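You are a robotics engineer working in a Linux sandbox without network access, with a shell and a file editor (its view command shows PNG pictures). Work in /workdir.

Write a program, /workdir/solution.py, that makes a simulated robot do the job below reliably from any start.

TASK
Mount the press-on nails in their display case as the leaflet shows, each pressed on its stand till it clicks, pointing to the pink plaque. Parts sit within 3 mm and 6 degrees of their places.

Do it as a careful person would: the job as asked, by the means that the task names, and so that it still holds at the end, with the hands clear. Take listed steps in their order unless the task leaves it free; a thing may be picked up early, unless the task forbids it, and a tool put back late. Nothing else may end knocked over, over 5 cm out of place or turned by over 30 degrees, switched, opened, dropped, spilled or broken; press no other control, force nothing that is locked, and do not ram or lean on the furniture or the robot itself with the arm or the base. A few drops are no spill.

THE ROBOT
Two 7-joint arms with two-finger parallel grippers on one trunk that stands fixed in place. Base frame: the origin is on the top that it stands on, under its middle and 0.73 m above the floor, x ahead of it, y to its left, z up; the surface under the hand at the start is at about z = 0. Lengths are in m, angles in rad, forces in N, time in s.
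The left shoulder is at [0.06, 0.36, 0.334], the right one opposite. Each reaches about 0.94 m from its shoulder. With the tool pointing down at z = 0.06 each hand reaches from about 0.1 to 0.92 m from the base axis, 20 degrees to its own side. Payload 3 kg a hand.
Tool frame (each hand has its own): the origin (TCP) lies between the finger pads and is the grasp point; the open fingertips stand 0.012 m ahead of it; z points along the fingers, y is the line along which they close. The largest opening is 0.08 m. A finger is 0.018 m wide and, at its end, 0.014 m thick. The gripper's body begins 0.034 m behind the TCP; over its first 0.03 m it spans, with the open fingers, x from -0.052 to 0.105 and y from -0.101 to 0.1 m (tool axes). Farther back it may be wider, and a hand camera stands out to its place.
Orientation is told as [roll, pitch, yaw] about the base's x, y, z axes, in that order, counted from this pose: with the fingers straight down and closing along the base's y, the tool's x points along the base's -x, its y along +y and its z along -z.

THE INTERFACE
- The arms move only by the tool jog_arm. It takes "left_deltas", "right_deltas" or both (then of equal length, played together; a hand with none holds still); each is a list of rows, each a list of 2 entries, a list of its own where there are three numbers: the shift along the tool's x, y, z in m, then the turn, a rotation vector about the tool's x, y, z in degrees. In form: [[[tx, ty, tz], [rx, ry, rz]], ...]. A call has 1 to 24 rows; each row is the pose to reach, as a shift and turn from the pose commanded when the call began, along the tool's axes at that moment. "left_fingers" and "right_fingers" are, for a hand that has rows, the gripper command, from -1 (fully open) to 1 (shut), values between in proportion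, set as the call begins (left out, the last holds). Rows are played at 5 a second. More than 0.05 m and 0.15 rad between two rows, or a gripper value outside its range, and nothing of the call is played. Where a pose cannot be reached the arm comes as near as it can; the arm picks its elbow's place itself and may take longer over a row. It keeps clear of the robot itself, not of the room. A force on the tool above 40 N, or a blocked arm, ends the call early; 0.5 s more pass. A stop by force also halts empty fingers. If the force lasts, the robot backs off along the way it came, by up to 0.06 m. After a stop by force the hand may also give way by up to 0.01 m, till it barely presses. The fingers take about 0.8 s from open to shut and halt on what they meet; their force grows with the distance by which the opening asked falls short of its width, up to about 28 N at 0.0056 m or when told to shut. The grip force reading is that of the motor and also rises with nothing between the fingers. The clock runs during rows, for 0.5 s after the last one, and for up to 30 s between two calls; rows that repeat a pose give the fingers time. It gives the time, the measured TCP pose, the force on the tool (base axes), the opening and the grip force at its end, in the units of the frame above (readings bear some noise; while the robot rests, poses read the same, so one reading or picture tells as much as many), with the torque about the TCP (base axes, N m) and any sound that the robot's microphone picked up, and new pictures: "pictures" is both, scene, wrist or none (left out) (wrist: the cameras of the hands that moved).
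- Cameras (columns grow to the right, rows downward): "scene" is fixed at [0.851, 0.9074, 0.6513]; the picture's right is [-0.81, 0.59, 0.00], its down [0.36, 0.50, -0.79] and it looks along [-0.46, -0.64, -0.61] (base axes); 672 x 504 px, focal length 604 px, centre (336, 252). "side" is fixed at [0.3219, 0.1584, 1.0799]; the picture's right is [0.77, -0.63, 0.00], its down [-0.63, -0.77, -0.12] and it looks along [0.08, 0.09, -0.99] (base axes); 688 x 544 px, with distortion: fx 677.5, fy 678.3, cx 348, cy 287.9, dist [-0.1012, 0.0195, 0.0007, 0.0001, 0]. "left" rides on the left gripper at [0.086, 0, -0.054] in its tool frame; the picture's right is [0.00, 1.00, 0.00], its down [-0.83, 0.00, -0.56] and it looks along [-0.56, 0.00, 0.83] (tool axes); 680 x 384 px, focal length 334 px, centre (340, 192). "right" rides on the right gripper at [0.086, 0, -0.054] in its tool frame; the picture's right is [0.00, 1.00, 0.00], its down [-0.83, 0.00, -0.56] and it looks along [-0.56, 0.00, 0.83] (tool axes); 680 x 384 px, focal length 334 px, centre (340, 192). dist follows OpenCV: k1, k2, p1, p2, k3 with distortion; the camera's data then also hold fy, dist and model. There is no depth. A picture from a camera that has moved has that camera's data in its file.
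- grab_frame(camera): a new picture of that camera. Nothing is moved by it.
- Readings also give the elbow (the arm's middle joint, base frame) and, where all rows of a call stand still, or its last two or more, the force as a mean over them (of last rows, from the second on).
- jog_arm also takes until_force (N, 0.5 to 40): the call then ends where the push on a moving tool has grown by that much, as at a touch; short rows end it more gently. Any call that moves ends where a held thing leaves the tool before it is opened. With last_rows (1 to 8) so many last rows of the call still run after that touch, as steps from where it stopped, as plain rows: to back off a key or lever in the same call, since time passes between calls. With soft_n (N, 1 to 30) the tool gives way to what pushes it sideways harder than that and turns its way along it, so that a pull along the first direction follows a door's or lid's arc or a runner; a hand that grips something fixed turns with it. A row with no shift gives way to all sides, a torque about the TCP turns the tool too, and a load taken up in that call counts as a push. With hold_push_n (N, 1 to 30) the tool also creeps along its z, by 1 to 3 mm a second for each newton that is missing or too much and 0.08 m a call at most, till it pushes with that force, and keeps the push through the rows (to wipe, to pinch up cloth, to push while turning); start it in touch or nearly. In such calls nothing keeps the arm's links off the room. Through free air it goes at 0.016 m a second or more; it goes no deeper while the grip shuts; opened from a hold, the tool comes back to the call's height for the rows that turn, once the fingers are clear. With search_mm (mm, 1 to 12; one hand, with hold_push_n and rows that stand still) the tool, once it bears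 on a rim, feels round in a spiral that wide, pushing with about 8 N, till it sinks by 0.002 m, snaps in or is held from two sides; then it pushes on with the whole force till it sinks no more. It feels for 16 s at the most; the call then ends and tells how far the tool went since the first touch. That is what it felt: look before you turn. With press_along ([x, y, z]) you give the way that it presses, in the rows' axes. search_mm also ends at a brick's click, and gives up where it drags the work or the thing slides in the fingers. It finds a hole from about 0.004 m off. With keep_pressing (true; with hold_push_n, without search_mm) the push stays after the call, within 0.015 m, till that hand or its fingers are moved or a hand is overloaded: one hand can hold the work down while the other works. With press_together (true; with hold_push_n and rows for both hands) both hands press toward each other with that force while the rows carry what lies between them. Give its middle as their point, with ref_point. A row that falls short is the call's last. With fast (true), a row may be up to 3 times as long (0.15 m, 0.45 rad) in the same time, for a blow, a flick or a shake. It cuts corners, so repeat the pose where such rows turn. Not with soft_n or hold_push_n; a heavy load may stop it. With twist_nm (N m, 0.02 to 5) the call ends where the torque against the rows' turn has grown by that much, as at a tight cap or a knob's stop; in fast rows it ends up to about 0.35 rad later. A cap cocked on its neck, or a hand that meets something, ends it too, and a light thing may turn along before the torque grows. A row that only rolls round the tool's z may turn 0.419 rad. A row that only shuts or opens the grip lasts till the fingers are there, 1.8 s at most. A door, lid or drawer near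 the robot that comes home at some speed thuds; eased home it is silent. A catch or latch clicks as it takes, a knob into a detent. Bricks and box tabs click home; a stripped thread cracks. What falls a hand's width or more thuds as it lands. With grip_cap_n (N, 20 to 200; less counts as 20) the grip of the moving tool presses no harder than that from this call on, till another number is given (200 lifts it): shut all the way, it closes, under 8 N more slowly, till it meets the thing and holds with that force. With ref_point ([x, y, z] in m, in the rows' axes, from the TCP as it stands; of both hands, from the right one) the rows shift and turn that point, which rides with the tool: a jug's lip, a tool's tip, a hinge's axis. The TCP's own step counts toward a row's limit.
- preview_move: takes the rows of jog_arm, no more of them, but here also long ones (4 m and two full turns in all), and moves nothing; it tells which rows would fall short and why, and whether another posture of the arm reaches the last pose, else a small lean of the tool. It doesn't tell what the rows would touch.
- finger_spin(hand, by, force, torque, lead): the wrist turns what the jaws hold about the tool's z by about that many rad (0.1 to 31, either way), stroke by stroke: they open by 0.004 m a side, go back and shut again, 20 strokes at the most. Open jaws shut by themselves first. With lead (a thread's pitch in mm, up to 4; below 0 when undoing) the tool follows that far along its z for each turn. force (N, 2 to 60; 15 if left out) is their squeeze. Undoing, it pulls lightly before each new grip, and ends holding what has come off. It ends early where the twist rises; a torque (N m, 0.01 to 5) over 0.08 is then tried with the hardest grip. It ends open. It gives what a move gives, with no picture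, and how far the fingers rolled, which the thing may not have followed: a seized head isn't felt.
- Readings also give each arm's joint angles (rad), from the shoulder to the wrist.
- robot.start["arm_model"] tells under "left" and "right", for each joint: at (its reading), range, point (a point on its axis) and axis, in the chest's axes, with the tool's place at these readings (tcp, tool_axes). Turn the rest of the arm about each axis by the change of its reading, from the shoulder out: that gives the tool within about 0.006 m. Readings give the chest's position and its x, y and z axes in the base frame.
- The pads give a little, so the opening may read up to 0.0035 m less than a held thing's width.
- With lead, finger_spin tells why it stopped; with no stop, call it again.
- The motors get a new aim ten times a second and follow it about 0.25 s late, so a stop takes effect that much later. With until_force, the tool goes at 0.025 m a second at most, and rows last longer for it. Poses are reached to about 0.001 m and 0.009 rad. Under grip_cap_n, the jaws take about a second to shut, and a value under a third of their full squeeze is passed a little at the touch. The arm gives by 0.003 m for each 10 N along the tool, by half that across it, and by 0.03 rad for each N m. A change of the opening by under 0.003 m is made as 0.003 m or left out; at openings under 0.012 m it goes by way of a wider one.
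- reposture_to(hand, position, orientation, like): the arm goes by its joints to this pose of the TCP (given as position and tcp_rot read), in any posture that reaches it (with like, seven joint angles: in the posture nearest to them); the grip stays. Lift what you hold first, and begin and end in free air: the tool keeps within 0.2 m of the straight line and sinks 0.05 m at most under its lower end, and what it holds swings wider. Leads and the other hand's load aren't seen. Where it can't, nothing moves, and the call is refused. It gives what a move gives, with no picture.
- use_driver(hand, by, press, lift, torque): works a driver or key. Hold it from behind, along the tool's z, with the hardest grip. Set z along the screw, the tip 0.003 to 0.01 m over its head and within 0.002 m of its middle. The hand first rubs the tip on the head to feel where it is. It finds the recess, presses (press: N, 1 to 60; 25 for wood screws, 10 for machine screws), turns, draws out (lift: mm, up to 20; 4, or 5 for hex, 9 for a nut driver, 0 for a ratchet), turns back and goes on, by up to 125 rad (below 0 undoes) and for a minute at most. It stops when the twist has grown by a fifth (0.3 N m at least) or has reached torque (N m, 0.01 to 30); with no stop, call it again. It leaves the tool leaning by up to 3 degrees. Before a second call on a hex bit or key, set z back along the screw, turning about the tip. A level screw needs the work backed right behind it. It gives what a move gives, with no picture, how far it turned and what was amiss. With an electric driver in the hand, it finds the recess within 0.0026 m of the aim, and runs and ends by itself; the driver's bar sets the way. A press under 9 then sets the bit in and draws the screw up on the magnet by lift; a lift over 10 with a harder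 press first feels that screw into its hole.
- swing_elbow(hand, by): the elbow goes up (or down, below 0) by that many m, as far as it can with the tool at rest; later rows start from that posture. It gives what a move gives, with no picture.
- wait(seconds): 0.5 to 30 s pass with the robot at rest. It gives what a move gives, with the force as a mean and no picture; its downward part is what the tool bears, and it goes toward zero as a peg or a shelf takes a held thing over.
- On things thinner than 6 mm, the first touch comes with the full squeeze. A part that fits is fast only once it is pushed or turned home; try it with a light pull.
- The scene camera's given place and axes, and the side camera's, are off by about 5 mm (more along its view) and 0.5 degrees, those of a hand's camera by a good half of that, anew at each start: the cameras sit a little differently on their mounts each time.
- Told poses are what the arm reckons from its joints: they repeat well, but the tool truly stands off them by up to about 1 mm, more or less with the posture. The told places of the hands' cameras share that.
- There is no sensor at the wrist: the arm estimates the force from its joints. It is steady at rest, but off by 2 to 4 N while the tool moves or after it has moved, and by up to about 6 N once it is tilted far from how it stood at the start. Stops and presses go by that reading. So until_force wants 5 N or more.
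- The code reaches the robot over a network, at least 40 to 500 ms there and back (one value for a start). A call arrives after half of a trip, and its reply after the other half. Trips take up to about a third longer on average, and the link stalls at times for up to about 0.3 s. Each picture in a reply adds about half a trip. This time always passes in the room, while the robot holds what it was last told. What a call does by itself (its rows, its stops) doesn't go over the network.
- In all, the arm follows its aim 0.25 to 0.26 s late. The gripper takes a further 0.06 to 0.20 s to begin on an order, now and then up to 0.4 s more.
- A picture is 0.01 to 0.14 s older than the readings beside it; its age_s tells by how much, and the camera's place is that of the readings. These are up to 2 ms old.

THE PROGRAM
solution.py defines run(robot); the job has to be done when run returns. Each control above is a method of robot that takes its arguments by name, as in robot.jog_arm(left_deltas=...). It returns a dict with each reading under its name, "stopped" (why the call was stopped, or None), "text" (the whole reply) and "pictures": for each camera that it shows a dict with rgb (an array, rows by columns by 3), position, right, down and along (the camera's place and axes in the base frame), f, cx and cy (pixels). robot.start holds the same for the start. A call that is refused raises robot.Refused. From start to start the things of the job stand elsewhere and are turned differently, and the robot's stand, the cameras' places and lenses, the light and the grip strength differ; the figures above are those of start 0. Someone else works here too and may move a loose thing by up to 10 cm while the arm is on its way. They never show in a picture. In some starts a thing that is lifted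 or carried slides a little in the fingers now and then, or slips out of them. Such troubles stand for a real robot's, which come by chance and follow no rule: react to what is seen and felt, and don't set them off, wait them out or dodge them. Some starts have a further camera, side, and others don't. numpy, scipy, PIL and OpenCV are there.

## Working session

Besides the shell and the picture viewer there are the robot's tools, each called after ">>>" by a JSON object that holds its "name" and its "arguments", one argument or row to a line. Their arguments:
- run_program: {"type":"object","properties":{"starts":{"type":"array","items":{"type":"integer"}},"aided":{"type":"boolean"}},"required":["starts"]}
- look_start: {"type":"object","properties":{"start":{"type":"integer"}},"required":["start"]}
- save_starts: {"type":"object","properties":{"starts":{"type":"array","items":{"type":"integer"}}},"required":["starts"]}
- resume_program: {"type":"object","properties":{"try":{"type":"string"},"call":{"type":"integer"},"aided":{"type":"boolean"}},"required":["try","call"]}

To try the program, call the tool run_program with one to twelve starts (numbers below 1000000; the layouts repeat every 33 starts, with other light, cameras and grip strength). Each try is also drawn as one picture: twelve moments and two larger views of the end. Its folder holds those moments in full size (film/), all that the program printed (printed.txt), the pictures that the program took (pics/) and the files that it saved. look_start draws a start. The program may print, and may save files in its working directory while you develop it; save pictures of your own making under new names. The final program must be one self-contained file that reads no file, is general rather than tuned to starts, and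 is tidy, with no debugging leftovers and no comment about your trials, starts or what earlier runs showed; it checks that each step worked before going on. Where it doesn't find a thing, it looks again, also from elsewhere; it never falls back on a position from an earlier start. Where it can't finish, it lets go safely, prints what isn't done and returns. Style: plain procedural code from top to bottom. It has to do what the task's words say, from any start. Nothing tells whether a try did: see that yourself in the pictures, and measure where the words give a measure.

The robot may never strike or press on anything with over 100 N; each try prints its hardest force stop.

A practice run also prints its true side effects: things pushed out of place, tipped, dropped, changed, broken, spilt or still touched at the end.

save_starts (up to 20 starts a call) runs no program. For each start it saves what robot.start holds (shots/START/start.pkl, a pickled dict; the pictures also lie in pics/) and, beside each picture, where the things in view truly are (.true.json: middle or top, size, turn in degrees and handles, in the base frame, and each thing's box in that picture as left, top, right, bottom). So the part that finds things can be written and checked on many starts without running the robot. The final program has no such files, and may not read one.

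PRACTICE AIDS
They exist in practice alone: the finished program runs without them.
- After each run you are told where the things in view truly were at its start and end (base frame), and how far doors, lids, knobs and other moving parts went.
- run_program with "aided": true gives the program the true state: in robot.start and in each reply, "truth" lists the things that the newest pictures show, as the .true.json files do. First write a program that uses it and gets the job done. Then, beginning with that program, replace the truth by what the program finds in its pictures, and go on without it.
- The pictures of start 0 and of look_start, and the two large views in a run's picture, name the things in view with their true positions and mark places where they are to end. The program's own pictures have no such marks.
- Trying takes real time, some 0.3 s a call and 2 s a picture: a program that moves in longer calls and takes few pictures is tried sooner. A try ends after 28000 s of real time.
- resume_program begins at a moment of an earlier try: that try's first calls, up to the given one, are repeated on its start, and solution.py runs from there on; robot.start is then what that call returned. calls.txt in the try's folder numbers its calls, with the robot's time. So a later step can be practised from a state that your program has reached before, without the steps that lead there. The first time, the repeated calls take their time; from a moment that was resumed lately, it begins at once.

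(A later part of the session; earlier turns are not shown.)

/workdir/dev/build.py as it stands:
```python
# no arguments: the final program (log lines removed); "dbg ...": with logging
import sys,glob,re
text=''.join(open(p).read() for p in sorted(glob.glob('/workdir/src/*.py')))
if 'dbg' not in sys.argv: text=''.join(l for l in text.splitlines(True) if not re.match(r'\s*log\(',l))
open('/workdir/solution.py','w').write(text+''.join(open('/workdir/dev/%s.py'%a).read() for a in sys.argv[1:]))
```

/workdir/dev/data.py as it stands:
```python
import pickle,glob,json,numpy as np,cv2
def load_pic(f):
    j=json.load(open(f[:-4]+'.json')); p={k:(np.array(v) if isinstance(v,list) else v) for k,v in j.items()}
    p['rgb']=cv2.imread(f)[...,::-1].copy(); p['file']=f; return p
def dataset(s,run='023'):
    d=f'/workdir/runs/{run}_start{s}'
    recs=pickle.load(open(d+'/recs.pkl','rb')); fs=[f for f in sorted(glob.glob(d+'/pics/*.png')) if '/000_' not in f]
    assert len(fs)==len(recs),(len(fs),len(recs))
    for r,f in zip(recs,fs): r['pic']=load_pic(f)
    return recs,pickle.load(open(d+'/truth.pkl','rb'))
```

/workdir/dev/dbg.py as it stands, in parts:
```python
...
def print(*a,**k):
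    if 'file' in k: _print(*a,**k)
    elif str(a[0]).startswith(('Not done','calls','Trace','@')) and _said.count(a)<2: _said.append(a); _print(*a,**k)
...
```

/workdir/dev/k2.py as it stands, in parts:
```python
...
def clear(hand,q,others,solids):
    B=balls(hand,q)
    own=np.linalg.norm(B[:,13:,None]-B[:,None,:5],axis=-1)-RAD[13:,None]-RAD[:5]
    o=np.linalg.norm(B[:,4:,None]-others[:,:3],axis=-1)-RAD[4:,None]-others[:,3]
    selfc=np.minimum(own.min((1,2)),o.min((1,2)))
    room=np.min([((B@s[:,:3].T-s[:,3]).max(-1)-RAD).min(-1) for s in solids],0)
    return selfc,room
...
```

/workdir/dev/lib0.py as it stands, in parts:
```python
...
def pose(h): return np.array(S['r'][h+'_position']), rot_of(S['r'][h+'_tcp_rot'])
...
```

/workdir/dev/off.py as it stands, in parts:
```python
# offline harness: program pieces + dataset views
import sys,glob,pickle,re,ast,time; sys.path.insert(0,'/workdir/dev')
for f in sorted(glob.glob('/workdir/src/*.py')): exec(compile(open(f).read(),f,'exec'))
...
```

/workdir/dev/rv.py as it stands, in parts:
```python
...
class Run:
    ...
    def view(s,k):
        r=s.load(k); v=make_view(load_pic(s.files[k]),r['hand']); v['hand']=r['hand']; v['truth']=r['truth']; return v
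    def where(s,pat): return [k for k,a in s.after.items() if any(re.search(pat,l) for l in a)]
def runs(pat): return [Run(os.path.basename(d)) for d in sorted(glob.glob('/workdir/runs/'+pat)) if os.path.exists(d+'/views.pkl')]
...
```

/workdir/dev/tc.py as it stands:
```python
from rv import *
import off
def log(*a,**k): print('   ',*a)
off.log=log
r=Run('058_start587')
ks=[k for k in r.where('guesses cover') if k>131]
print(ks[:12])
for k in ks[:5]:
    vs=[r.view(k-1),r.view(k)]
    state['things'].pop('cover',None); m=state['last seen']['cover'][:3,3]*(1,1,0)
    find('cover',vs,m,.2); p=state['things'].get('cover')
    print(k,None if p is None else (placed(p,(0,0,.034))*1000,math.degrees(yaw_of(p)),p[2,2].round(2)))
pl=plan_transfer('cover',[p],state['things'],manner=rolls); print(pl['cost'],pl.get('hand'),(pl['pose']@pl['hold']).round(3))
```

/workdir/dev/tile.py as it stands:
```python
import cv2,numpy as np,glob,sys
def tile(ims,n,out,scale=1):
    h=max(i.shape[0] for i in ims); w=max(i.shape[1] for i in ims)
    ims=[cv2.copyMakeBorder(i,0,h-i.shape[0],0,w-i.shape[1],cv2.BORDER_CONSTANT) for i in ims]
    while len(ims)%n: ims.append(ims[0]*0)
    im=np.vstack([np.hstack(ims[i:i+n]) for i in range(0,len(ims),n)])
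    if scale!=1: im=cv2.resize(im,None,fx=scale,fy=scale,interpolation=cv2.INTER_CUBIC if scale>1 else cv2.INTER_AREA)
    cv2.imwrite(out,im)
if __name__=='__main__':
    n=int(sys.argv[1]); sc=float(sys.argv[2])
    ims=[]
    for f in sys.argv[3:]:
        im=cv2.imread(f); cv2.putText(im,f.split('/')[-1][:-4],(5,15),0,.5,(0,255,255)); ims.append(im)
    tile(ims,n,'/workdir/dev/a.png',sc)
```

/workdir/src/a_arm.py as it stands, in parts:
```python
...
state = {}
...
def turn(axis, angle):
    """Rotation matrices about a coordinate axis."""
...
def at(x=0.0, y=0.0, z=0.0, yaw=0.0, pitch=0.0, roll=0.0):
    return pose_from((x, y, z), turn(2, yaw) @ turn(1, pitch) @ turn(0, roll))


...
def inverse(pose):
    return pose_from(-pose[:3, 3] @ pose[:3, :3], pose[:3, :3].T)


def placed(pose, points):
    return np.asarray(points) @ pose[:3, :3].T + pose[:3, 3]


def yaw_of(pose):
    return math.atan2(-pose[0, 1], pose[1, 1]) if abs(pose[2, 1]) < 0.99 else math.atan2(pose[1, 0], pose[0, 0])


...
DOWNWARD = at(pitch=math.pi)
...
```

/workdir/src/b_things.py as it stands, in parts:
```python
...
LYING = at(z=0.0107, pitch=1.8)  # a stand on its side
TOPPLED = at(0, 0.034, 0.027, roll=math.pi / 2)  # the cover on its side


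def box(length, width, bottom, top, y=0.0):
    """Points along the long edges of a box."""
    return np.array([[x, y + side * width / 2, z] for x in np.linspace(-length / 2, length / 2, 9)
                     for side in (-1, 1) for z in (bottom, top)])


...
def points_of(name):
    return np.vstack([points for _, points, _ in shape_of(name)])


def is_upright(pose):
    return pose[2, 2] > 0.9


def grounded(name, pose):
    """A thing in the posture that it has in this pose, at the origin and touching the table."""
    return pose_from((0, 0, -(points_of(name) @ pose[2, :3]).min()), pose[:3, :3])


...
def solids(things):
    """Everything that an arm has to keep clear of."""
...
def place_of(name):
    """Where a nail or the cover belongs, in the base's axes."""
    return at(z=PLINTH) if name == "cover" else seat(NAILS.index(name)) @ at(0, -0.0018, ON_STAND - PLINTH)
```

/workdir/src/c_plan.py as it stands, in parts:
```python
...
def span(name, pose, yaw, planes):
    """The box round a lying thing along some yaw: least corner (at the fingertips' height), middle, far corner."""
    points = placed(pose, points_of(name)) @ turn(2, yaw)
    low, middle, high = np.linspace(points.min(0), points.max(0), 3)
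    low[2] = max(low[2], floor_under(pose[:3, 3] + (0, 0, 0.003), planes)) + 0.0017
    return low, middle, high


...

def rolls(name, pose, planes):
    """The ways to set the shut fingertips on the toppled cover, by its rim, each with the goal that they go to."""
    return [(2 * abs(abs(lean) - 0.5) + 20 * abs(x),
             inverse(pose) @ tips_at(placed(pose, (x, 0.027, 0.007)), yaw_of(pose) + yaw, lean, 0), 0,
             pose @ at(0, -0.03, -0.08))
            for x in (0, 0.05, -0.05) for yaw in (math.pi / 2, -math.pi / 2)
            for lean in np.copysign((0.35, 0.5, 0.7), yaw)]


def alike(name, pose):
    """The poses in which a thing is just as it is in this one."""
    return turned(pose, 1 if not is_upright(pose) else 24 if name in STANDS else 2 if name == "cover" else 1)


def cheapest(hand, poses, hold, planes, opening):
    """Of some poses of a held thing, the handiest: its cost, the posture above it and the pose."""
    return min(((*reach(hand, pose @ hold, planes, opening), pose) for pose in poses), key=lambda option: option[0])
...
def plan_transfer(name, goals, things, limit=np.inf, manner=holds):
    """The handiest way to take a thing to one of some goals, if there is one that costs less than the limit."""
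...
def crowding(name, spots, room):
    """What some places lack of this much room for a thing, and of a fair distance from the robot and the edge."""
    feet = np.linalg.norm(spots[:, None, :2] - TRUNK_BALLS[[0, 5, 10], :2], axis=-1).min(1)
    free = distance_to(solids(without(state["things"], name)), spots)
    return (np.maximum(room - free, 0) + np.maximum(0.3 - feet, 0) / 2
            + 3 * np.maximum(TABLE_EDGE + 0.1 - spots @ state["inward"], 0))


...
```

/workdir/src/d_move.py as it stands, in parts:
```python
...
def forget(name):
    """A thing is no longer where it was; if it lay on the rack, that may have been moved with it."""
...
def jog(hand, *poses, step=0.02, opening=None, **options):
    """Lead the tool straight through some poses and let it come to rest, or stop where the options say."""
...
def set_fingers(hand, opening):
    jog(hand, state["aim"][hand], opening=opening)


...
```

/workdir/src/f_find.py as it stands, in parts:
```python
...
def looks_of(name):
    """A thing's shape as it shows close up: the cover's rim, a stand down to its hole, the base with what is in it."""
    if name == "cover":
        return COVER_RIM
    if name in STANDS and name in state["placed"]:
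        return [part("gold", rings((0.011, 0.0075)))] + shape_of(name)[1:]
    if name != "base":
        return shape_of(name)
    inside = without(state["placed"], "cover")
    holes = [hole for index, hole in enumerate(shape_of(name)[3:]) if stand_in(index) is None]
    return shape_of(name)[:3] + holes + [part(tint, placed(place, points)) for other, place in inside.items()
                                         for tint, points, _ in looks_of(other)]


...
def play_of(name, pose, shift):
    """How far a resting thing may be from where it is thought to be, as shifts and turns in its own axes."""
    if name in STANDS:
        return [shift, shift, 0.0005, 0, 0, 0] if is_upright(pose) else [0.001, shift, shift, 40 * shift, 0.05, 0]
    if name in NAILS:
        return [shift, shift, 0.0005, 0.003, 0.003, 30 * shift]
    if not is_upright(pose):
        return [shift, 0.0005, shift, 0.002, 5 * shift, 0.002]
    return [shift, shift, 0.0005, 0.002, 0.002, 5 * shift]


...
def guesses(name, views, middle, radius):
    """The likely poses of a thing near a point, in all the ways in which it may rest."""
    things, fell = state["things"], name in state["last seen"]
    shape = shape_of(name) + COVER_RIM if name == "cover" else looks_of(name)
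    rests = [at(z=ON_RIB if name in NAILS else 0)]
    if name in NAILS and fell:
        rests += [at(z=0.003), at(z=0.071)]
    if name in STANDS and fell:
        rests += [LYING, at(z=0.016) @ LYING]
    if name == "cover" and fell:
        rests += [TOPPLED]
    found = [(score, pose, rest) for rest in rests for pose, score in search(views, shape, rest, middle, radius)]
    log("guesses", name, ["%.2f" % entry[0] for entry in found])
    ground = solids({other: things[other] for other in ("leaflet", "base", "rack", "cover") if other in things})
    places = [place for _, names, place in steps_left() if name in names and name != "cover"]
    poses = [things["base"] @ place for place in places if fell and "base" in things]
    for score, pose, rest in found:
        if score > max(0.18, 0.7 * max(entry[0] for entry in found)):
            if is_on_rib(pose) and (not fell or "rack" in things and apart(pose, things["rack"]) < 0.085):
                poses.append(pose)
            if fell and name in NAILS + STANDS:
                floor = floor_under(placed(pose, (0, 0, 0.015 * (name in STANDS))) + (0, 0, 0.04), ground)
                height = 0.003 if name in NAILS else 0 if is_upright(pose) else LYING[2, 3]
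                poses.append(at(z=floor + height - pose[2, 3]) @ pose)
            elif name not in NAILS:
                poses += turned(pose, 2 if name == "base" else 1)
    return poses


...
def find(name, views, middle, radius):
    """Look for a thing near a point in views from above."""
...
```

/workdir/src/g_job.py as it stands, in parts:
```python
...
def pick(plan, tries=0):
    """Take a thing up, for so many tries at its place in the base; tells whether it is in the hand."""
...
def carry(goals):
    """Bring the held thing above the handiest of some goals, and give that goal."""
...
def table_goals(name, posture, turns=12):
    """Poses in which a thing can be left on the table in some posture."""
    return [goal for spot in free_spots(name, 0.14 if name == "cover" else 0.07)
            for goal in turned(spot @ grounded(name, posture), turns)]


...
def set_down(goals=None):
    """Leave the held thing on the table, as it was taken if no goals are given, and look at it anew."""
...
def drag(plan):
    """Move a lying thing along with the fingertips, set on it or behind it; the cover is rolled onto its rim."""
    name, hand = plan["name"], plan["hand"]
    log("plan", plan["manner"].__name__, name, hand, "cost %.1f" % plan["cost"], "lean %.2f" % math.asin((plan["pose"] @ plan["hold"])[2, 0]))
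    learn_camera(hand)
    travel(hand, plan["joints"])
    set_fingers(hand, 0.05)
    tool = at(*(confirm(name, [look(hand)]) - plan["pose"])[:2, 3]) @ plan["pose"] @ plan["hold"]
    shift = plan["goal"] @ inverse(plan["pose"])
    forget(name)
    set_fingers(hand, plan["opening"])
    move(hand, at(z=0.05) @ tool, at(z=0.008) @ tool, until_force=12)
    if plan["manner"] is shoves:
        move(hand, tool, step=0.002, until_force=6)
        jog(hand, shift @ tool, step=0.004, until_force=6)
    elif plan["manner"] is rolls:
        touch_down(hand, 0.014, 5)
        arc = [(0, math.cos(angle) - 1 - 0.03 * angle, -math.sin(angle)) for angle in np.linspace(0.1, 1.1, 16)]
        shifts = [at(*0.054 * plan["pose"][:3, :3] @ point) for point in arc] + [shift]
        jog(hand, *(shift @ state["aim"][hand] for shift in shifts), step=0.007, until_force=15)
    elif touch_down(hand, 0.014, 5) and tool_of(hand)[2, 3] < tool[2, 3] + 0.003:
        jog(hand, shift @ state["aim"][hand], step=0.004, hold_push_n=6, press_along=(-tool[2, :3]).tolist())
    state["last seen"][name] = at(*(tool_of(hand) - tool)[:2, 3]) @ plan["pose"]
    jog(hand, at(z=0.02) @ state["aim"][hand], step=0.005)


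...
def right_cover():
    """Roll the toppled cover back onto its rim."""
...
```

```bash
cd /workdir && python3 - <<'E'
import sys; sys.path.insert(0,'/workdir/dev'); from ed import *
sub(G,'''        shifts = [at(*0.054 * plan["pose"][:3, :3] @ point) for point in arc] + [shift]
        jog(hand, *(shift @ state["aim"][hand] for shift in shifts), step=0.007, until_force=15)''','''        path = [at(*0.054 * plan["pose"][:3, :3] @ point) for point in arc] + [shift]
        jog(hand, *(step @ state["aim"][hand] for step in path), step=0.007, until_force=15)''')
E
cd dev && cat > tc2.py <<'E'
from rv import *
import off
out=[]
def log(*a,**k): out.append(a)
off.log=log
n=0
for pat in sys.argv[1:]:
  for r in runs(pat):
    if '587' in r.d: continue
    for k in r.where('guesses cover'):
        if 'cover' not in r.recs[k].get('last seen',{}): continue
        try: vs=[r.view(k-1),r.view(k)]
        except Exception as e: continue
        state['things'].pop('cover',None); m=state['last seen']['cover'][:3,3]*(1,1,0); out.clear()
        find('cover',vs,m,.2); p=state['things'].get('cover'); n+=1
        g=out[0][2]
        print(r.d[-12:],k,g[0],g[3],*out[1][2],'none' if p is None else '' if is_upright(p) else 'TOPPLED',flush=True)
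E
export OMP_NUM_THREADS=1; (timeout 500 python3 tc2.py '05[0124]_*' > /tmp/a.txt 2>&1 & timeout 500 python3 tc2.py '05[578]_*' '049_*' > /tmp/b.txt 2>&1; wait); cat /tmp/a.txt /tmp/b.txt | cut -c1-100 | head -70
```

```text
050_start485 52 0.63 0.44 0.73 0.48 0.42 
050_start485 58 0.62 0.45 0.72 0.45 0.40 0.30 
050_start485 70 0.59 0.44 0.75 0.44 0.41 0.46 
050_start485 169 0.59 0.43 0.85 0.55 0.47 0.37 
050_start490 111 0.08 0.11 none
050_start490 117 0.11 0.12 none
050_start490 123 0.08 0.12 none
050_start490 129 0.21 0.24 0.28 0.35 0.32 TOPPLED
050_start490 131 0.16 0.19 0.15 0.11 none
050_start490 137 0.11 0.12 none
050_start490 143 0.08 0.12 none
050_start490 149 0.22 0.26 0.27 0.25 0.28 TOPPLED
050_start490 151 0.16 0.19 0.11 0.10 none
050_start490 157 0.11 0.12 none
050_start490 163 0.08 0.13 none
050_start490 169 0.21 0.26 0.27 0.29 0.28 TOPPLED
050_start490 171 0.16 0.18 0.07 0.08 none
050_start490 177 0.11 0.12 none
050_start490 183 0.08 0.12 none
050_start490 189 0.22 0.26 0.28 0.30 0.25 TOPPLED
051_start496 37 0.56 0.41 0.79 0.47 0.31 
051_start496 111 0.54 0.37 0.80 0.49 
051_start497 31 0.63 0.50 0.83 0.52 0.51 0.37 
051_start497 113 0.61 0.50 0.79 0.47 0.49 0.34 
051_start497 119 0.57 0.45 0.73 0.44 0.43 0.32 
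051_start499 90 0.66 0.45 0.87 0.51 
051_start503 36 0.58 0.49 0.87 0.52 0.53 0.76 
052_start514 82 0.52 0.42 0.66 0.34 0.32 0.31 
052_start518 98 0.69 0.45 0.81 0.44 0.51 
054_start521 38 0.56 0.44 0.62 0.32 0.33 0.21 
054_start521 80 0.59 0.44 0.80 0.44 0.47 0.33 
054_start521 86 0.61 0.45 0.82 0.46 0.62 0.16 
054_start525 78 0.65 0.54 0.90 0.55 0.54 0.90 TOPPLED
054_start529 53 0.58 0.36 0.82 0.46 
054_start530 39 0.64 0.45 0.82 0.54 0.48 
054_start531 62 0.64 0.46 0.75 0.46 0.43 0.30 
055_start530 74 0.48 0.36 0.82 0.47 0.54 0.26 
055_start530 80 0.65 0.48 0.76 0.45 0.42 0.36 
055_start530 104 0.60 0.43 0.63 0.32 0.33 0.44 
055_start532 107 0.67 0.47 0.58 0.31 0.30 0.30 
055_start536 36 0.57 0.44 0.65 0.39 0.39 0.33 
057_start552 19 0.53 0.39 0.85 0.48 0.49 0.33 
057_start552 23 0.53 0.37 0.87 0.51 0.53 
057_start552 33 0.53 0.39 0.83 0.46 0.50 0.33 
057_start554 38 0.58 0.41 0.81 0.50 0.45 0.35 
058_start565 52 0.54 0.32 0.88 0.52 
058_start580 81 0.42 0.31 0.63 0.32 0.34 0.22 
058_start613 18 0.52 0.44 0.53 0.24 0.21 0.19 
058_start620 39 0.56 0.45 0.72 0.48 0.46 0.33 
058_start620 115 0.64 0.49 0.73 0.46 0.47 0.41 
049_start474 83 0.59 0.48 0.80 0.50 0.27 
049_start482 18 0.28 0.30 0.00 0.00 0.00 0.00 0.02 0.02 none
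049_start482 109 0.20 0.22 0.03 0.02 0.04 0.04 0.05 0.04 none
049_start482 115 0.19 0.21 0.03 0.04 0.04 0.05 0.06 none
049_start482 120 0.18 0.21 0.07 0.07 0.06 none
049_start482 125 0.19 0.21 0.04 0.06 0.03 0.05 none
049_start482 131 0.19 0.21 0.04 0.05 0.03 0.07 none
049_start482 136 0.27 0.29 0.02 0.02 0.02 0.03 0.02 0.03 none
049_start482 142 0.18 0.21 0.06 0.09 0.07 none
049_start482 148 0.18 0.22 0.07 0.07 0.07 0.07 none
049_start482 154 0.18 0.21 0.07 0.06 0.07 none
049_start482 160 0.18 0.21 0.07 0.07 0.06 none
049_start482 166 0.18 0.22 0.07 0.08 0.08 0.07 none
049_start482 172 0.18 0.22 0.06 0.08 0.06 none
049_start482 178 0.18 0.21 0.08 0.08 0.07 none
049_start482 184 0.19 0.21 0.04 0.05 0.04 0.07 none
049_start482 190 0.18 0.22 0.08 0.06 0.07 none
049_start482 196 0.18 0.21 0.06 0.08 0.06 none
049_start482 202 0.19 0.21 0.04 0.06 0.05 0.06 none
049_start482 207 0.27 0.29 0.02 0.02 0.02 0.03 0.03 0.02 none
```

```bash
cd /workdir/dev && python3 - <<'E'
from rv import *
ims=[]
for n,ks in (('050_start490',(130,131)),('049_start482',(108,109))):
    r=Run(n)
    for k in ks:
        ims.append(cv2.imread(r.files[k])); print(n,k,[(t['centre'],t.get('yaw'),t.get('tilt')) for t in r.recs[k]['truth'] if 'cover' in t['name']])
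cv2.imwrite('/workdir/dev/a.png',np.vstack([np.hstack(ims[:2]),np.hstack(ims[2:])]))
E
```

```text
050_start490 130 []
050_start490 131 []
049_start482 108 [([0.504, 0.214, 0.034], -52.0, 0)]
049_start482 109 [([0.504, 0.214, 0.034], -52.0, 0)]
```

View /workdir/dev/a.png

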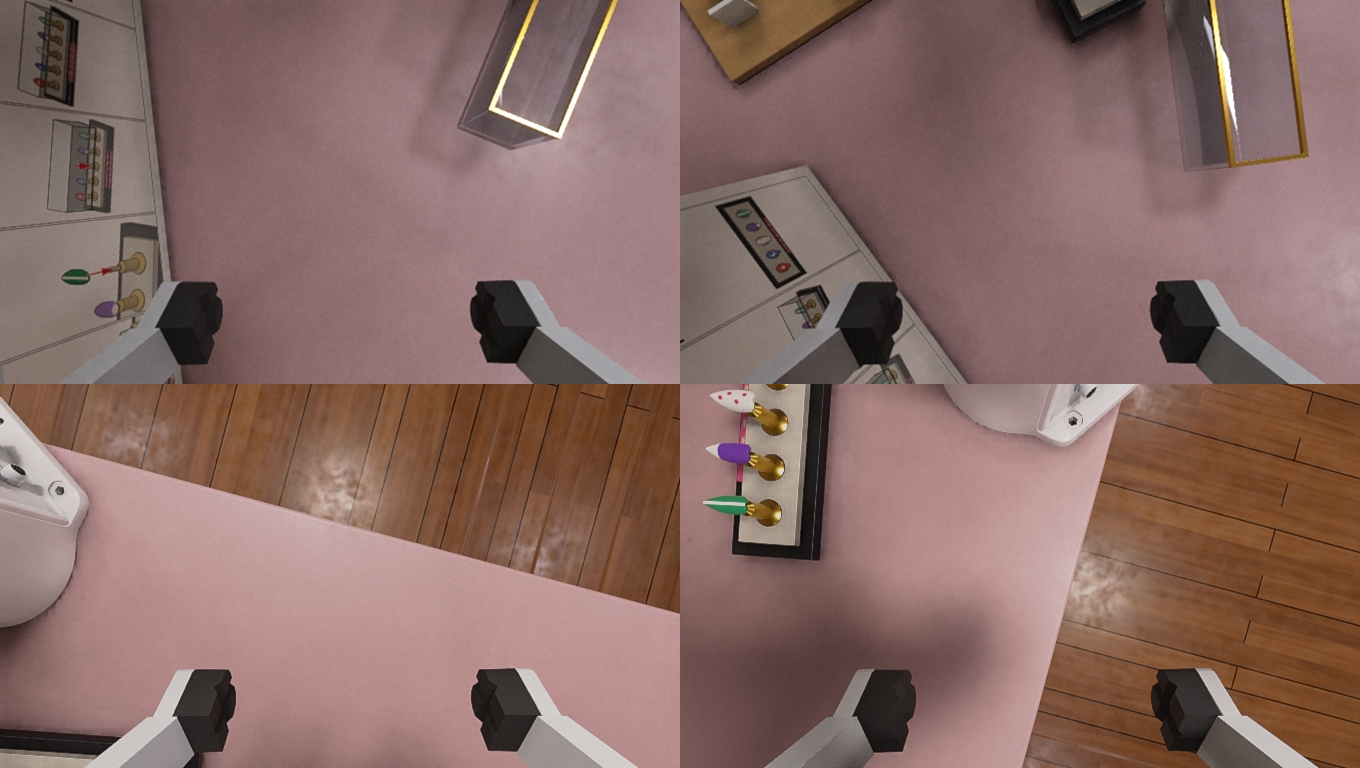

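```bash
cd /workdir && python3 - <<'E'
import sys; sys.path.insert(0,'/workdir/dev'); from ed import *
sub(B,'''TOPPLED = at(0, 0.034, 0.027, roll=math.pi / 2)  # the cover on its side
''','''TOPPLED = [at(0, 0.034, 0.027, roll=math.pi / 2), at(z=0.068, roll=math.pi)]  # the cover on its side and on its top
''')
sub(F,'''    if not is_upright(pose):
        return [shift, 0.0005''','''    if abs(pose[2, 1]) > 0.9:
        return [shift, 0.0005''')
sub(F,'''        rests += [TOPPLED]
''','''        rests += TOPPLED
''')
sub(F,'''    ground = solids({other: things[other] for other in ("leaflet"''','''    if name == "cover":
        found = [entry for entry in found if entry[2] is max(found, key=lambda entry: entry[0])[2]]
    ground = solids({other: things[other] for other in ("leaflet"''')
cut(C,'def rolls(','def alike(','''def rolls(name, pose, planes):
    """The ways to set the shut fingertips on an upper edge of the toppled cover, each with the goal of their pull."""
    found = []
    for way in yaw_of(pose) + np.array([math.pi / 2, -math.pi / 2]):
        axes, (_, middle, (edge, _, height)) = turn(2, way), span(name, pose, way, planes)
        landing = (box(height, 0.2, 0, 0) + (edge + height, middle[1], 0)) @ axes.T
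        lack, goal = crowding(name, landing, 0.02).max(), at(*axes @ (height + 0.026, 0, -0.55 * height)) @ pose
        for aside, lean in itertools.product((0, 0.05, -0.05), (0.3, 0.45, -0.3, -0.45)):
            tool = at(*axes @ (edge, middle[1] + aside, height), way + math.pi * (lean < 0), lean) @ DOWNWARD
            if axes[:, 0] @ pose[:3, 2] < 0.5:
                cost = 100 * lack + 20 * abs(aside) + 4 * (0.45 - abs(lean))
                found.append((cost, inverse(pose) @ tool @ at(z=-0.012), 0, goal))
    return found


''')
sub(G,'''        arc = [(0, math.cos(angle) - 1 - 0.03 * angle, -math.sin(angle)) for angle in np.linspace(0.1, 1.1, 16)]
        path = [at(*0.054 * plan["pose"][:3, :3] @ point) for point in arc] + [shift]
        jog(hand, *(step @ state["aim"][hand] for step in path), step=0.007, until_force=15)''','''        height = placed(plan["pose"], points_of(name))[:, 2].max()
        ahead = height * shift[:2, 3] / np.linalg.norm(shift[:2, 3])
        arc = [at(*ahead * math.sin(angle), height * (math.cos(angle) - 1 - 0.03 * angle))
               for angle in np.linspace(0.07, 1.1, 16)]
        jog(hand, *(step @ state["aim"][hand] for step in arc + [shift]), step=0.007, until_force=15)''')
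E
cat > dev/exp_topple.py <<'E'

# ---- development only: the cover is laid on its side or its top, to practise righting it
_count=[0]; _work=work_on; _rolls=rolls
def arrange_base(): state['base arranged']=True
def steps_left(): return [] if _count[0]>3 else [('cover',['cover'],place_of('cover'))]
def work_on(names,place):
    global rolls
    th=state['things']
    if state['held']: return set_down()
    log('plan STATE',th['cover'][2,2],error=('cover',th['cover'])); print('@%.0f'%th['cover'][2,2],state['robot'].n,end='; ')
    if _count[0]==2 and abs(th['cover'][2,1])>.9:
        _count[0]=3; rolls=lambda n,p,pl: [(c,at(z=.068,pitch=math.pi)@h,o,g@inverse(at(z=.068,pitch=math.pi))) for c,h,o,g in _rolls(n,p@at(z=.068,pitch=math.pi),pl)]
        try: right_cover()
        finally: rolls=_rolls
        return
    if not is_upright(th['cover']):
        if state['robot'].n>260: _count[0]=9
        return _work(names,place)
    _count[0]+=1
    if _count[0]>3: return
    gs=table_goals('cover',th['cover'])
    if not pick(plan_transfer('cover',gs,th)): _count[0]-=1; return
    h=state['held']; hand=h['hand']
    g=carry([x@grounded('cover',at(roll=s*.7)) for x in gs for s in (1,-1)]); jog(hand,at(z=.003)@g@h['hold'],until_force=10)
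    state['held']=None; set_fingers(hand,.08); jog(hand,state['aim'][hand]@at(z=-.09)); forget('cover')
E
cd dev && sed -i 's/^pl=plan_transfer/state["things"]["cover"]=p=P; pl=plan_transfer/; s/^    print(k,None if p/    P=p if p is not None else P\n    print(k,None if p/' tc.py && python3 tc.py 2>&1 | tail -12 | cut -c1-150; python3 tc2.py 050_start490 054_start525 | cut -c1-100 | head -8; cd .. && python3 dev/build.py dbg exp_topple
```

```text
145 (array([314.2 , 149.2 ,  27.41]), -179.9289447309313, np.float64(0.0))
    guesses cover ['0.36', '0.26', '0.26', '0.69', '0.55', '0.50', '0.37', '0.27', '0.27']
    fits cover ['0.72', '0.53', '0.51']
    found cover
152 (array([316.15, 150.62,  27.02]), 179.79338110560283, np.float64(-0.0))
    guesses cover ['0.06', '0.06', '0.04', '0.04', '0.04', '0.04', '0.06', '0.05', '0.03']
    fits cover []
158 None
4.867862618456543 left [[ 0.    1.    0.    0.32]
 [ 0.9  -0.    0.43  0.11]
 [ 0.43 -0.   -0.9   0.07]
 [ 0.    0.    0.    1.  ]]
050_start490 111 0.08 0.11 none
050_start490 117 0.11 0.12 0.67 TOPPLED
050_start490 123 0.08 0.12 0.65 TOPPLED
050_start490 129 0.21 0.24 0.73 0.46 0.43 TOPPLED
050_start490 131 0.16 0.19 0.24 0.31 TOPPLED
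050_start490 137 0.11 0.12 0.61 TOPPLED
050_start490 143 0.08 0.12 0.66 TOPPLED
050_start490 149 0.22 0.26 0.66 0.41 TOPPLED
```

>>> {"name": "run_program", "arguments": {
  "starts": [330,332,337,340,345,360],
  "aided": true
}}

```text
start 330: the program ran to its end; ended at 543 s after 276 calls; force stops 0; side effects: none; picture: runs/059_start330/film.png
truly, at the start (base frame, m): nail display base middle [0.269, 0.308, 0.011], turned -54.0 degrees; nail stand middle [0.462, 0.322, 0.023], turned -122.0 degrees; nail stand middle [0.359, 0.427, 0.023], turned 34.0 degrees; nail stand middle [0.542, 0.377, 0.023], turned -155.0 degrees; nail stand middle [0.61, 0.488, 0.023], turned 155.0 degrees; nail stand middle [0.391, 0.106, 0.023], turned -98.0 degrees; clear cover middle [0.47, 0.231, 0.034], turned -138.0 degrees; red nail tip middle [0.136, 0.153, 0.03], turned -137.0 degrees; blue nail tip middle [0.029, 0.176, 0.03], turned -137.0 degrees; white nail tip middle [0.09, 0.229, 0.03], turned 43.0 degrees; purple nail tip middle [0.107, 0.12, 0.03], turned 43.0 degrees; green nail tip middle [0.059, 0.204, 0.031], turned -137.0 degrees; leaflet middle [0.703, 0.091, 0.133], turned -146.0 degrees
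truly, at the end (base frame, m): nail display base middle [0.269, 0.308, 0.011], turned -54.0 degrees; nail stand middle [0.462, 0.322, 0.023], turned -122.0 degrees; nail stand middle [0.359, 0.427, 0.023], turned 34.0 degrees; nail stand middle [0.542, 0.377, 0.023], turned -155.0 degrees; nail stand middle [0.61, 0.488, 0.023], turned 155.0 degrees; nail stand middle [0.391, 0.106, 0.023], turned -98.0 degrees; clear cover middle [0.345, -0.048, 0.027], turned -78.0 degrees; red nail tip middle [0.136, 0.153, 0.03], turned -137.0 degrees; blue nail tip middle [0.029, 0.176, 0.03], turned -137.0 degrees; white nail tip middle [0.09, 0.229, 0.03], turned 43.0 degrees; purple nail tip middle [0.107, 0.12, 0.03], turned 43.0 degrees; green nail tip middle [0.059, 0.204, 0.031], turned -137.0 degrees; nail polish bottle middle [0.265, -0.4, 0.037], turned -149.0 degrees; nail drying block middle [0.094, 0.166, 0.016], turned -137.0 degrees; nail polish bottle middle [0.209, -0.506, 0.037], turned -128.0 degrees
@1 25; @0 56; @-0 70; @-0 84; @-0 98; @-0 112; @-0 126; @-0 140; @-0 154; @-0 168; @-0 182; @-0 196; @-0 210; @-0 224; @-0 238; @0 252; @-0 266; calls 276 pics 63 real 487 cpu 57

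start 332: the program ran to its end; ended at 727 s after 286 calls; force stops 0; side effects: none; picture: runs/059_start332/film.png
truly, at the start (base frame, m): nail display base middle [0.22, -0.239, 0.011], turned 171.0 degrees; nail stand middle [0.025, -0.202, 0.023], turned -105.0 degrees; nail stand middle [0.246, -0.047, 0.023], turned -117.0 degrees; nail stand middle [0.323, -0.148, 0.023], turned 166.0 degrees; nail stand middle [0.097, -0.132, 0.023], turned -11.0 degrees; nail stand middle [0.218, 0.028, 0.023], turned -59.0 degrees; clear cover middle [0.387, -0.061, 0.034], turned -64.0 degrees; red nail tip middle [0.393, -0.338, 0.03], turned -45.0 degrees; blue nail tip middle [0.373, -0.446, 0.03], turned -45.0 degrees; white nail tip middle [0.319, -0.387, 0.03], turned 135.0 degrees; purple nail tip middle [0.426, -0.367, 0.03], turned 135.0 degrees; green nail tip middle [0.345, -0.418, 0.031], turned -45.0 degrees; nail drying block middle [0.381, -0.381, 0.016], turned -45.0 degrees; leaflet middle [0.566, 0.097, 0.133], turned -50.0 degrees
truly, at the end (base frame, m): nail display base middle [0.22, -0.239, 0.011], turned 171.0 degrees; nail stand middle [0.025, -0.202, 0.023], turned -105.0 degrees; nail stand middle [0.246, -0.047, 0.023], turned -117.0 degrees; nail stand middle [0.323, -0.148, 0.023], turned 166.0 degrees; nail stand middle [0.097, -0.132, 0.023], turned -11.0 degrees; nail stand middle [0.218, 0.028, 0.023], turned -59.0 degrees; clear cover middle [0.435, -0.036, 0.027], turned -60.0 degrees; red nail tip middle [0.393, -0.338, 0.03], turned -45.0 degrees; blue nail tip middle [0.373, -0.446, 0.03], turned -45.0 degrees; white nail tip middle [0.319, -0.387, 0.03], turned 135.0 degrees; purple nail tip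 middle [0.426, -0.367, 0.03], turned 135.0 degrees; green nail tip middle [0.345, -0.418, 0.031], turned -45.0 degrees; leaflet middle [0.566, 0.097, 0.133], turned -50.0 degrees; nail drying block middle [0.381, -0.381, 0.016], turned -45.0 degrees
@1 24; @-0 38; @0 64; @-0 83; @-0 102; @-0 121; @0 140; @-0 159; @-0 178; @-0 197; @-0 216; @0 235; @-0 254; @-0 273; calls 286 pics 54 real 581 cpu 54

start 337: the program ran to its end; ended at 601 s after 275 calls; force stops 0; side effects: none; picture: runs/059_start337/film.png
truly, at the start (base frame, m): nail display base middle [0.325, 0.171, 0.011], turned -135.0 degrees; nail stand middle [0.449, 0.081, 0.023], turned 114.0 degrees; nail stand middle [0.273, 0.378, 0.023], turned 35.0 degrees; nail stand middle [0.311, 0.024, 0.023], turned 9.0 degrees; nail stand middle [0.248, 0.221, 0.023], turned 1.0 degrees; nail stand middle [0.238, 0.325, 0.023], turned -152.0 degrees; clear cover middle [0.486, 0.208, 0.034], turned -137.0 degrees; red nail tip middle [0.223, -0.046, 0.03], turned -124.0 degrees; blue nail tip middle [0.114, -0.047, 0.03], turned -124.0 degrees; white nail tip middle [0.162, 0.017, 0.03], turned 56.0 degrees; purple nail tip middle [0.201, -0.085, 0.03], turned 56.0 degrees; green nail tip middle [0.136, -0.014, 0.031], turned -124.0 degrees; leaflet middle [0.627, -0.02, 0.133], turned -134.0 degrees; nail drying block middle [0.179, -0.043, 0.016], turned -124.0 degrees
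truly, at the end (base frame, m): nail display base middle [0.325, 0.171, 0.011], turned -135.0 degrees; nail stand middle [0.449, 0.081, 0.023], turned 114.0 degrees; nail stand middle [0.273, 0.378, 0.023], turned 35.0 degrees; nail stand middle [0.311, 0.024, 0.023], turned 9.0 degrees; nail stand middle [0.248, 0.221, 0.023], turned 1.0 degrees; nail stand middle [0.238, 0.325, 0.023], turned -152.0 degrees; clear cover middle [0.634, 0.267, 0.027], turned -107.0 degrees; red nail tip middle [0.223, -0.046, 0.03], turned -124.0 degrees; blue nail tip middle [0.114, -0.047, 0.03], turned -124.0 degrees; white nail tip middle [0.162, 0.017, 0.03], turned 56.0 degrees; purple nail tip middle [0.201, -0.085, 0.03], turned 56.0 degrees; green nail tip middle [0.136, -0.014, 0.031], turned -124.0 degrees; leaflet middle [0.627, -0.02, 0.133], turned -134.0 degrees
@1 24; @0 41; @-0 55; @-0 69; @0 83; @0 97; @-0 111; @0 125; @-0 139; @0 153; @0 167; @0 181; @-0 195; @-0 209; @-0 223; @-0 237; @-0 251; @0 265; calls 275 pics 63 real 515 cpu 58

start 340: the program ran to its end; ended at 576 s after 271 calls; force stops 0; side effects: none; picture: runs/059_start340/film.png
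truly, at the start (base frame, m): nail display base middle [0.335, 0.227, 0.011], turned -142.0 degrees; nail stand middle [0.38, 0.43, 0.023], turned -101.0 degrees; nail stand middle [0.422, 0.347, 0.023], turned 30.0 degrees; nail stand middle [0.538, 0.453, 0.023], turned 38.0 degrees; nail stand middle [0.589, 0.326, 0.023], turned -153.0 degrees; nail stand middle [0.484, 0.084, 0.023], turned -94.0 degrees; clear cover middle [0.63, 0.277, 0.034], turned -132.0 degrees; red nail tip middle [0.301, -0.035, 0.03], turned -120.0 degrees; blue nail tip middle [0.192, -0.043, 0.03], turned -120.0 degrees; white nail tip middle [0.236, 0.024, 0.03], turned 60.0 degrees; purple nail tip middle [0.282, -0.075, 0.03], turned 60.0 degrees; green nail tip middle [0.212, -0.009, 0.031], turned -120.0 degrees; leaflet middle [0.591, -0.036, 0.133], turned -144.0 degrees; nail drying block middle [0.257, -0.035, 0.016], turned -120.0 degrees
truly, at the end (base frame, m): nail display base middle [0.335, 0.227, 0.011], turned -142.0 degrees; nail stand middle [0.38, 0.43, 0.023], turned -101.0 degrees; nail stand middle [0.422, 0.347, 0.023], turned 30.0 degrees; nail stand middle [0.538, 0.453, 0.023], turned 38.0 degrees; nail stand middle [0.589, 0.326, 0.023], turned -153.0 degrees; nail stand middle [0.484, 0.084, 0.023], turned -94.0 degrees; clear cover middle [0.472, 0.631, 0.027], turned 138.0 degrees; red nail tip middle [0.301, -0.035, 0.03], turned -120.0 degrees; blue nail tip middle [0.192, -0.043, 0.03], turned -120.0 degrees; white nail tip middle [0.236, 0.024, 0.03], turned 60.0 degrees; purple nail tip middle [0.282, -0.075, 0.03], turned 60.0 degrees; green nail tip middle [0.212, -0.009, 0.031], turned -120.0 degrees; nail polish bottle middle [0.265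, -0.47, 0.037], turned -149.0 degrees; nail polish bottle middle [0.209, -0.576, 0.037], turned -128.0 degrees; nail drying block middle [0.257, -0.035, 0.016], turned -120.0 degrees
@1 24; @0 42; @-0 59; @-0 73; @-0 87; @-0 101; @-0 115; @-0 129; @-0 143; @-0 157; @-0 171; @-0 189; @-0 203; @-0 217; @-0 233; @-0 247; @-0 261; calls 271 pics 60 real 499 cpu 58

start 345: the program ran to its end; ended at 593 s after 281 calls; force stops 0; side effects: none; picture: runs/059_start345/film.png
truly, at the start (base frame, m): nail display base middle [0.365, -0.272, 0.011], turned 24.0 degrees; nail stand middle [0.202, -0.326, 0.023], turned -154.0 degrees; nail stand middle [0.205, -0.083, 0.023], turned -158.0 degrees; nail stand middle [0.512, -0.201, 0.023], turned -75.0 degrees; nail stand middle [0.153, -0.167, 0.023], turned -20.0 degrees; nail stand middle [0.124, -0.237, 0.023], turned -74.0 degrees; clear cover middle [0.304, -0.118, 0.034], turned 56.0 degrees; red nail tip middle [0.575, -0.303, 0.03], turned -35.0 degrees; blue nail tip middle [0.574, -0.413, 0.03], turned -35.0 degrees; white nail tip middle [0.511, -0.364, 0.03], turned 145.0 degrees; purple nail tip middle [0.613, -0.326, 0.03], turned 145.0 degrees; green nail tip middle [0.542, -0.39, 0.031], turned -35.0 degrees; leaflet middle [0.579, 0.036, 0.133], turned -36.0 degrees; nail drying block middle [0.571, -0.347, 0.016], turned -35.0 degrees
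truly, at the end (base frame, m): nail display base middle [0.365, -0.272, 0.011], turned 24.0 degrees; nail stand middle [0.202, -0.326, 0.023], turned -154.0 degrees; nail stand middle [0.205, -0.083, 0.023], turned -158.0 degrees; nail stand middle [0.512, -0.201, 0.023], turned -75.0 degrees; nail stand middle [0.153, -0.167, 0.023], turned -20.0 degrees; nail stand middle [0.124, -0.237, 0.023], turned -74.0 degrees; clear cover middle [0.398, -0.094, 0.027], turned 116.0 degrees; red nail tip middle [0.575, -0.303, 0.03], turned -35.0 degrees; blue nail tip middle [0.574, -0.413, 0.03], turned -35.0 degrees; white nail tip middle [0.511, -0.364, 0.03], turned 145.0 degrees; purple nail tip middle [0.613, -0.326, 0.03], turned 145.0 degrees; green nail tip middle [0.542, -0.39, 0.031], turned -35.0 degrees; leaflet middle [0.579, 0.036, 0.133], turned -36.0 degrees; nail drying block middle [0.571, -0.347, 0.016], turned -35.0 degrees
@1 26; @-0 56; @-0 73; @0 90; @-0 107; @-0 125; @-0 143; @0 161; @-0 179; @0 197; @-0 215; @-0 233; @-0 250; @0 268; calls 281 pics 54 real 497 cpu 53

start 360: the program ran to its end; ended at 597 s after 276 calls; force stops 0; side effects: none; picture: runs/059_start360/film.png
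truly, at the start (base frame, m): nail display base middle [0.312, 0.002, 0.011], turned -77.0 degrees; nail stand middle [0.299, -0.174, 0.023], turned 78.0 degrees; nail stand middle [0.226, -0.154, 0.023], turned 4.0 degrees; nail stand middle [0.123, -0.154, 0.023], turned -104.0 degrees; nail stand middle [0.104, 0.0, 0.023], turned -84.0 degrees; nail stand middle [0.167, -0.225, 0.023], turned 169.0 degrees; clear cover middle [0.496, -0.188, 0.034], turned 137.0 degrees; red nail tip middle [0.51, -0.344, 0.03], turned -50.0 degrees; blue nail tip middle [0.481, -0.449, 0.03], turned -50.0 degrees; white nail tip middle [0.432, -0.386, 0.03], turned 130.0 degrees; purple nail tip middle [0.541, -0.375, 0.03], turned 130.0 degrees; green nail tip middle [0.455, -0.418, 0.031], turned -50.0 degrees; leaflet middle [0.688, -0.016, 0.133], turned -50.0 degrees; nail drying block middle [0.495, -0.385, 0.016], turned -50.0 degrees
truly, at the end (base frame, m): nail display base middle [0.312, 0.002, 0.011], turned -77.0 degrees; nail stand middle [0.299, -0.174, 0.023], turned 78.0 degrees; nail stand middle [0.226, -0.154, 0.023], turned 4.0 degrees; nail stand middle [0.123, -0.154, 0.023], turned -104.0 degrees; nail stand middle [0.104, 0.0, 0.023], turned -84.0 degrees; nail stand middle [0.167, -0.225, 0.023], turned 169.0 degrees; clear cover middle [0.439, -0.651, 0.027], turned 46.0 degrees; red nail tip middle [0.51, -0.344, 0.03], turned -50.0 degrees; blue nail tip middle [0.481, -0.449, 0.03], turned -50.0 degrees; white nail tip middle [0.432, -0.386, 0.03], turned 130.0 degrees; purple nail tip middle [0.541, -0.375, 0.03], turned 130.0 degrees; green nail tip middle [0.455, -0.418, 0.031], turned -50.0 degrees; nail drying block middle [0.495,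 -0.385, 0.016], turned -50.0 degrees; nail polish bottle middle [0.371, 0.414, 0.037], turned -41.0 degrees; nail polish bottle middle [0.265, 0.47, 0.037], turned -37.0 degrees; skin lotion bottle middle [0.208, 0.576, 0.07], turned -59.0 degrees
@1 25; @0 42; @0 56; @0 70; @0 84; @-0 98; @0 112; @-0 126; @0 140; @-0 154; @-0 168; @-0 182; @-0 196; @-0 210; @0 224; @-0 238; @-0 252; @-0 266; calls 276 pics 63 real 504 cpu 59
```

```bash
cd /workdir && for s in 337 360; do f=runs/059_start$s/log.txt; N=$(grep -n "plan rolls" $f | head -1 | cut -d: -f1); sed -n "$((N-1)),$((N+12))p" $f | sed -E 's/ w ([0-9.]+) \[[^]]*\]/ w \1/; s/.like.: \[[^]]*\]//' | cut -c1-300; done; cd dev; python3 - <<'E'
from rv import *
for s in (337,360,345):
    r=Run('059_start%d'%s); last=None
    for x in r.recs:
        c=[t['centre'] for t in x['truth'] if 'cover' in t['name']]
        if c and c!=last: print(c[0],end=' '); last=c
    print()
E
```

```text
# plan STATE 0.0006 | err 0.1 -0.0 0.1 yaw 180 tilt 90 true tilt 90
# plan rolls cover left cost 0.8 lean 0.30
42 reposture_to l {'position': [0.591, 0.278, 0.156], } -> 80.3 [0.5906, 0.2783, 0.1558] [-0.002, 0.3, 2.861] F [0.2, -0.7, 0.4] w 0.0799 []
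43 jog_arm l {'left_deltas': (2, [[0.0, 0.0, 0.0], [0.0, 0.0, 0.0]]), 'left_fingers': -0.25} -> 81.7 [0.5906, 0.2783, 0.1557] [-0.002, 0.3, 2.861] F [0.2, -0.8, 0.4] w 0.05 []
44 picture 15 left
# fits cover ['0.84']
# confirm cover agreement 0.84 moved [-0.2 -0.2 -0.4 mm 0.1 -0.2 -0.0 deg] | err -0.3 -0.3 -0.2 yaw 180 tilt 90 true tilt 90
45 jog_arm l {'left_deltas': (2, [[0.0, 0.0, 0.0], [0.0, 0.0, 0.0]]), 'left_fingers': 1.0} -> 83.5 [0.5906, 0.2783, 0.1557] [-0.002, 0.3, 2.861] F [0.3, -0.8, 0.5] w 0.0 []
46 jog_arm l {'left_deltas': (7, [[-0.0246, 0.0002, 0.0782], [0.0, 0.0, 0.0]]), 'until_force': 12} -> 87.5 [0.5906, 0.2782, 0.074] [-0.002, 0.3, 2.861] F [-0.3, 0.6, 1.9] w 0.0 []
47 jog_arm l {'left_deltas': (11, [[-0.0041, 0.0, 0.0134], [0.0, 0.0, 0.0]]), 'until_force': 5} -> 89.9 [0.5911, 0.2781, 0.0656] [-0.002, 0.3, 2.861] F [1.4, 1.1, 1.8] w 0.0 ["stopped in row 9 (left hand): the force on the tool changed by as much as was asked; the commanded pose now lies on the row'
48 jog_arm l {'left_deltas': (22, [[-0.0853, -0.0001, 0.0048], [0.0, 0.0, 0.0]]), 'until_force': 15} -> 95.2 [0.5135, 0.3007, 0.036] [-0.002, 0.3, 2.861] F [2.5, 0.2, 0.0] w 0.0 []
49 jog_arm l {'left_deltas': (5, [[0.0059, -0.0, -0.0191], [0.0, 0.0, 0.0]])} -> 96.8 [0.5133, 0.3005, 0.0561] [-0.002, 0.3, 2.861] F [0.4, 0.2, -1.2] w 0.0 []
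50 jog_arm l {'left_deltas': (5, [[0.019, -0.0001, -0.0613], [0.0, 0.0, 0.0]])} -> 98.3 [0.5131, 0.3007, 0.12] [-0.004, 0.3, 2.861] F [0.1, 0.6, 0.2] w 0.0 []
51 jog_arm l {'left_deltas': (2, [[0.0, 0.0, 0.0], [0.0, 0.0, 0.0]]), 'left_fingers': -1.0} -> 100.1 [0.5132, 0.3007, 0.1199] [-0.002, 0.3, 2.861] F [0.1, 0.5, 0.1] w 0.0799 []
# plan STATE 0.0005 | err 1.7 -1.1 0.5 yaw 0 tilt 90 true tilt 90
# plan rolls cover right cost 22.5 lean -0.45
43 reposture_to r {'position': [0.409, -0.621, 0.155], } -> 79.7 [0.4095, -0.6208, 0.155] [-0.001, -0.45, -0.763] F [0.7, 1.2, 1.3] w 0.08 []
44 jog_arm r {'right_deltas': (2, [[0.0, 0.0, 0.0], [0.0, 0.0, 0.0]]), 'right_fingers': -0.25} -> 81.1 [0.4094, -0.6207, 0.1554] [-0.001, -0.452, -0.763] F [0.7, 0.7, 1.1] w 0.0499 []
45 picture 15 right
# fits cover ['0.77']
# confirm cover agreement 0.77 moved [-1.0 -0.4 -2.5 mm 0.0 -0.3 -0.0 deg] | err -1.0 -0.2 0.0 yaw 0 tilt 90 true tilt 90
46 jog_arm r {'right_deltas': (2, [[0.0, 0.0, 0.0], [0.0, 0.0, 0.0]]), 'right_fingers': 1.0} -> 83.1 [0.4094, -0.6207, 0.1554] [-0.001, -0.452, -0.763] F [0.6, 0.9, 1.3] w 0.0 []
47 jog_arm r {'right_deltas': (7, [[0.038, -0.001, 0.0727], [-0.0, 0.0, 0.0]]), 'until_force': 12} -> 87.2 [0.4063, -0.62, 0.0736] [-0.001, -0.452, -0.763] F [0.0, 0.5, 1.4] w 0.0 []
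48 jog_arm r {'right_deltas': (11, [[0.0061, 0.0, 0.0126], [0.0, 0.0, 0.0]]), 'until_force': 5} -> 89.6 [0.4063, -0.6204, 0.0646] [-0.001, -0.452, -0.763] F [1.1, 1.4, 0.4] w 0.0 ["stopped in row 9 (right hand): the force on the tool changed by as much as was asked; the commanded pose now lies on th
49 jog_arm r {'right_deltas': (22, [[0.0855, -0.0002, -0.0082], [0.0, 0.0, -0.0]]), 'until_force': 15} -> 92.6 [0.3804, -0.5946, 0.0498] [-0.002, -0.444, -0.763] F [0.7, 1.7, 1.0] w 0.0 ['right hand out of reach, approached as far as the arm can: row 12 (row 12: joint 6 at its end (1 is at the shoul
50 jog_arm r {'right_deltas': (6, [[-0.0086, -0.0, -0.0181], [0.0, 0.0, 0.0]])} -> 94.4 [0.3805, -0.5943, 0.0694] [-0.002, -0.444, -0.763] F [0.0, 2.3, -0.6] w 0.0 []
51 jog_arm r {'right_deltas': (4, [[-0.0216, -0.0001, -0.0453], [0.0, 0.0, 0.0]])} -> 95.9 [0.3803, -0.5947, 0.1196] [-0.002, -0.444, -0.763] F [-0.2, 2.2, -1.4] w 0.0 []
52 jog_arm r {'right_deltas': (2, [[0.0, 0.0, 0.0], [0.0, 0.0, 0.0]]), 'right_fingers': -1.0} -> 97.5 [0.3804, -0.5947, 0.1194] [-0.002, -0.444, -0.763] F [-0.3, 2.2, -1.3] w 0.0795 []
[0.486, 0.208, 0.034] [0.627, 0.268, 0.027] [0.628, 0.268, 0.027] [0.629, 0.268, 0.027] [0.63, 0.267, 0.027] [0.631, 0.267, 0.027] [0.632, 0.267, 0.027] [0.633, 0.267, 0.027] 
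[0.496, -0.188, 0.034] [0.436, -0.647, 0.027] [0.436, -0.648, 0.027] [0.437, -0.648, 0.027] [0.437, -0.649, 0.027] [0.438, -0.649, 0.027] [0.438, -0.65, 0.027] [0.439, -0.65, 0.027] [0.439, -0.651, 0.027] 
[0.304, -0.118, 0.034] [0.396, -0.092, 0.027] [0.397, -0.092, 0.027] [0.397, -0.093, 0.027] [0.398, -0.093, 0.027] [0.398, -0.094, 0.027] 
```

```bash
cd /workdir && python3 - <<'E'
import sys; sys.path.insert(0,'/workdir/dev'); from ed import *
cut(G,'''        ahead = height * shift''','''        jog(hand, *(step @''','''        way = at(z=-height, yaw=math.atan2(shift[1, 3], shift[0, 3]))
        arc = [at(*placed(way @ at(pitch=angle), (0, 0, height - 0.003))) for angle in np.linspace(0, 1.1, 16)]
''')
sub('/workdir/dev/exp_topple.py','n>260','n>150')
E
python3 dev/build.py dbg exp_topple
```

```text
(no output)
```

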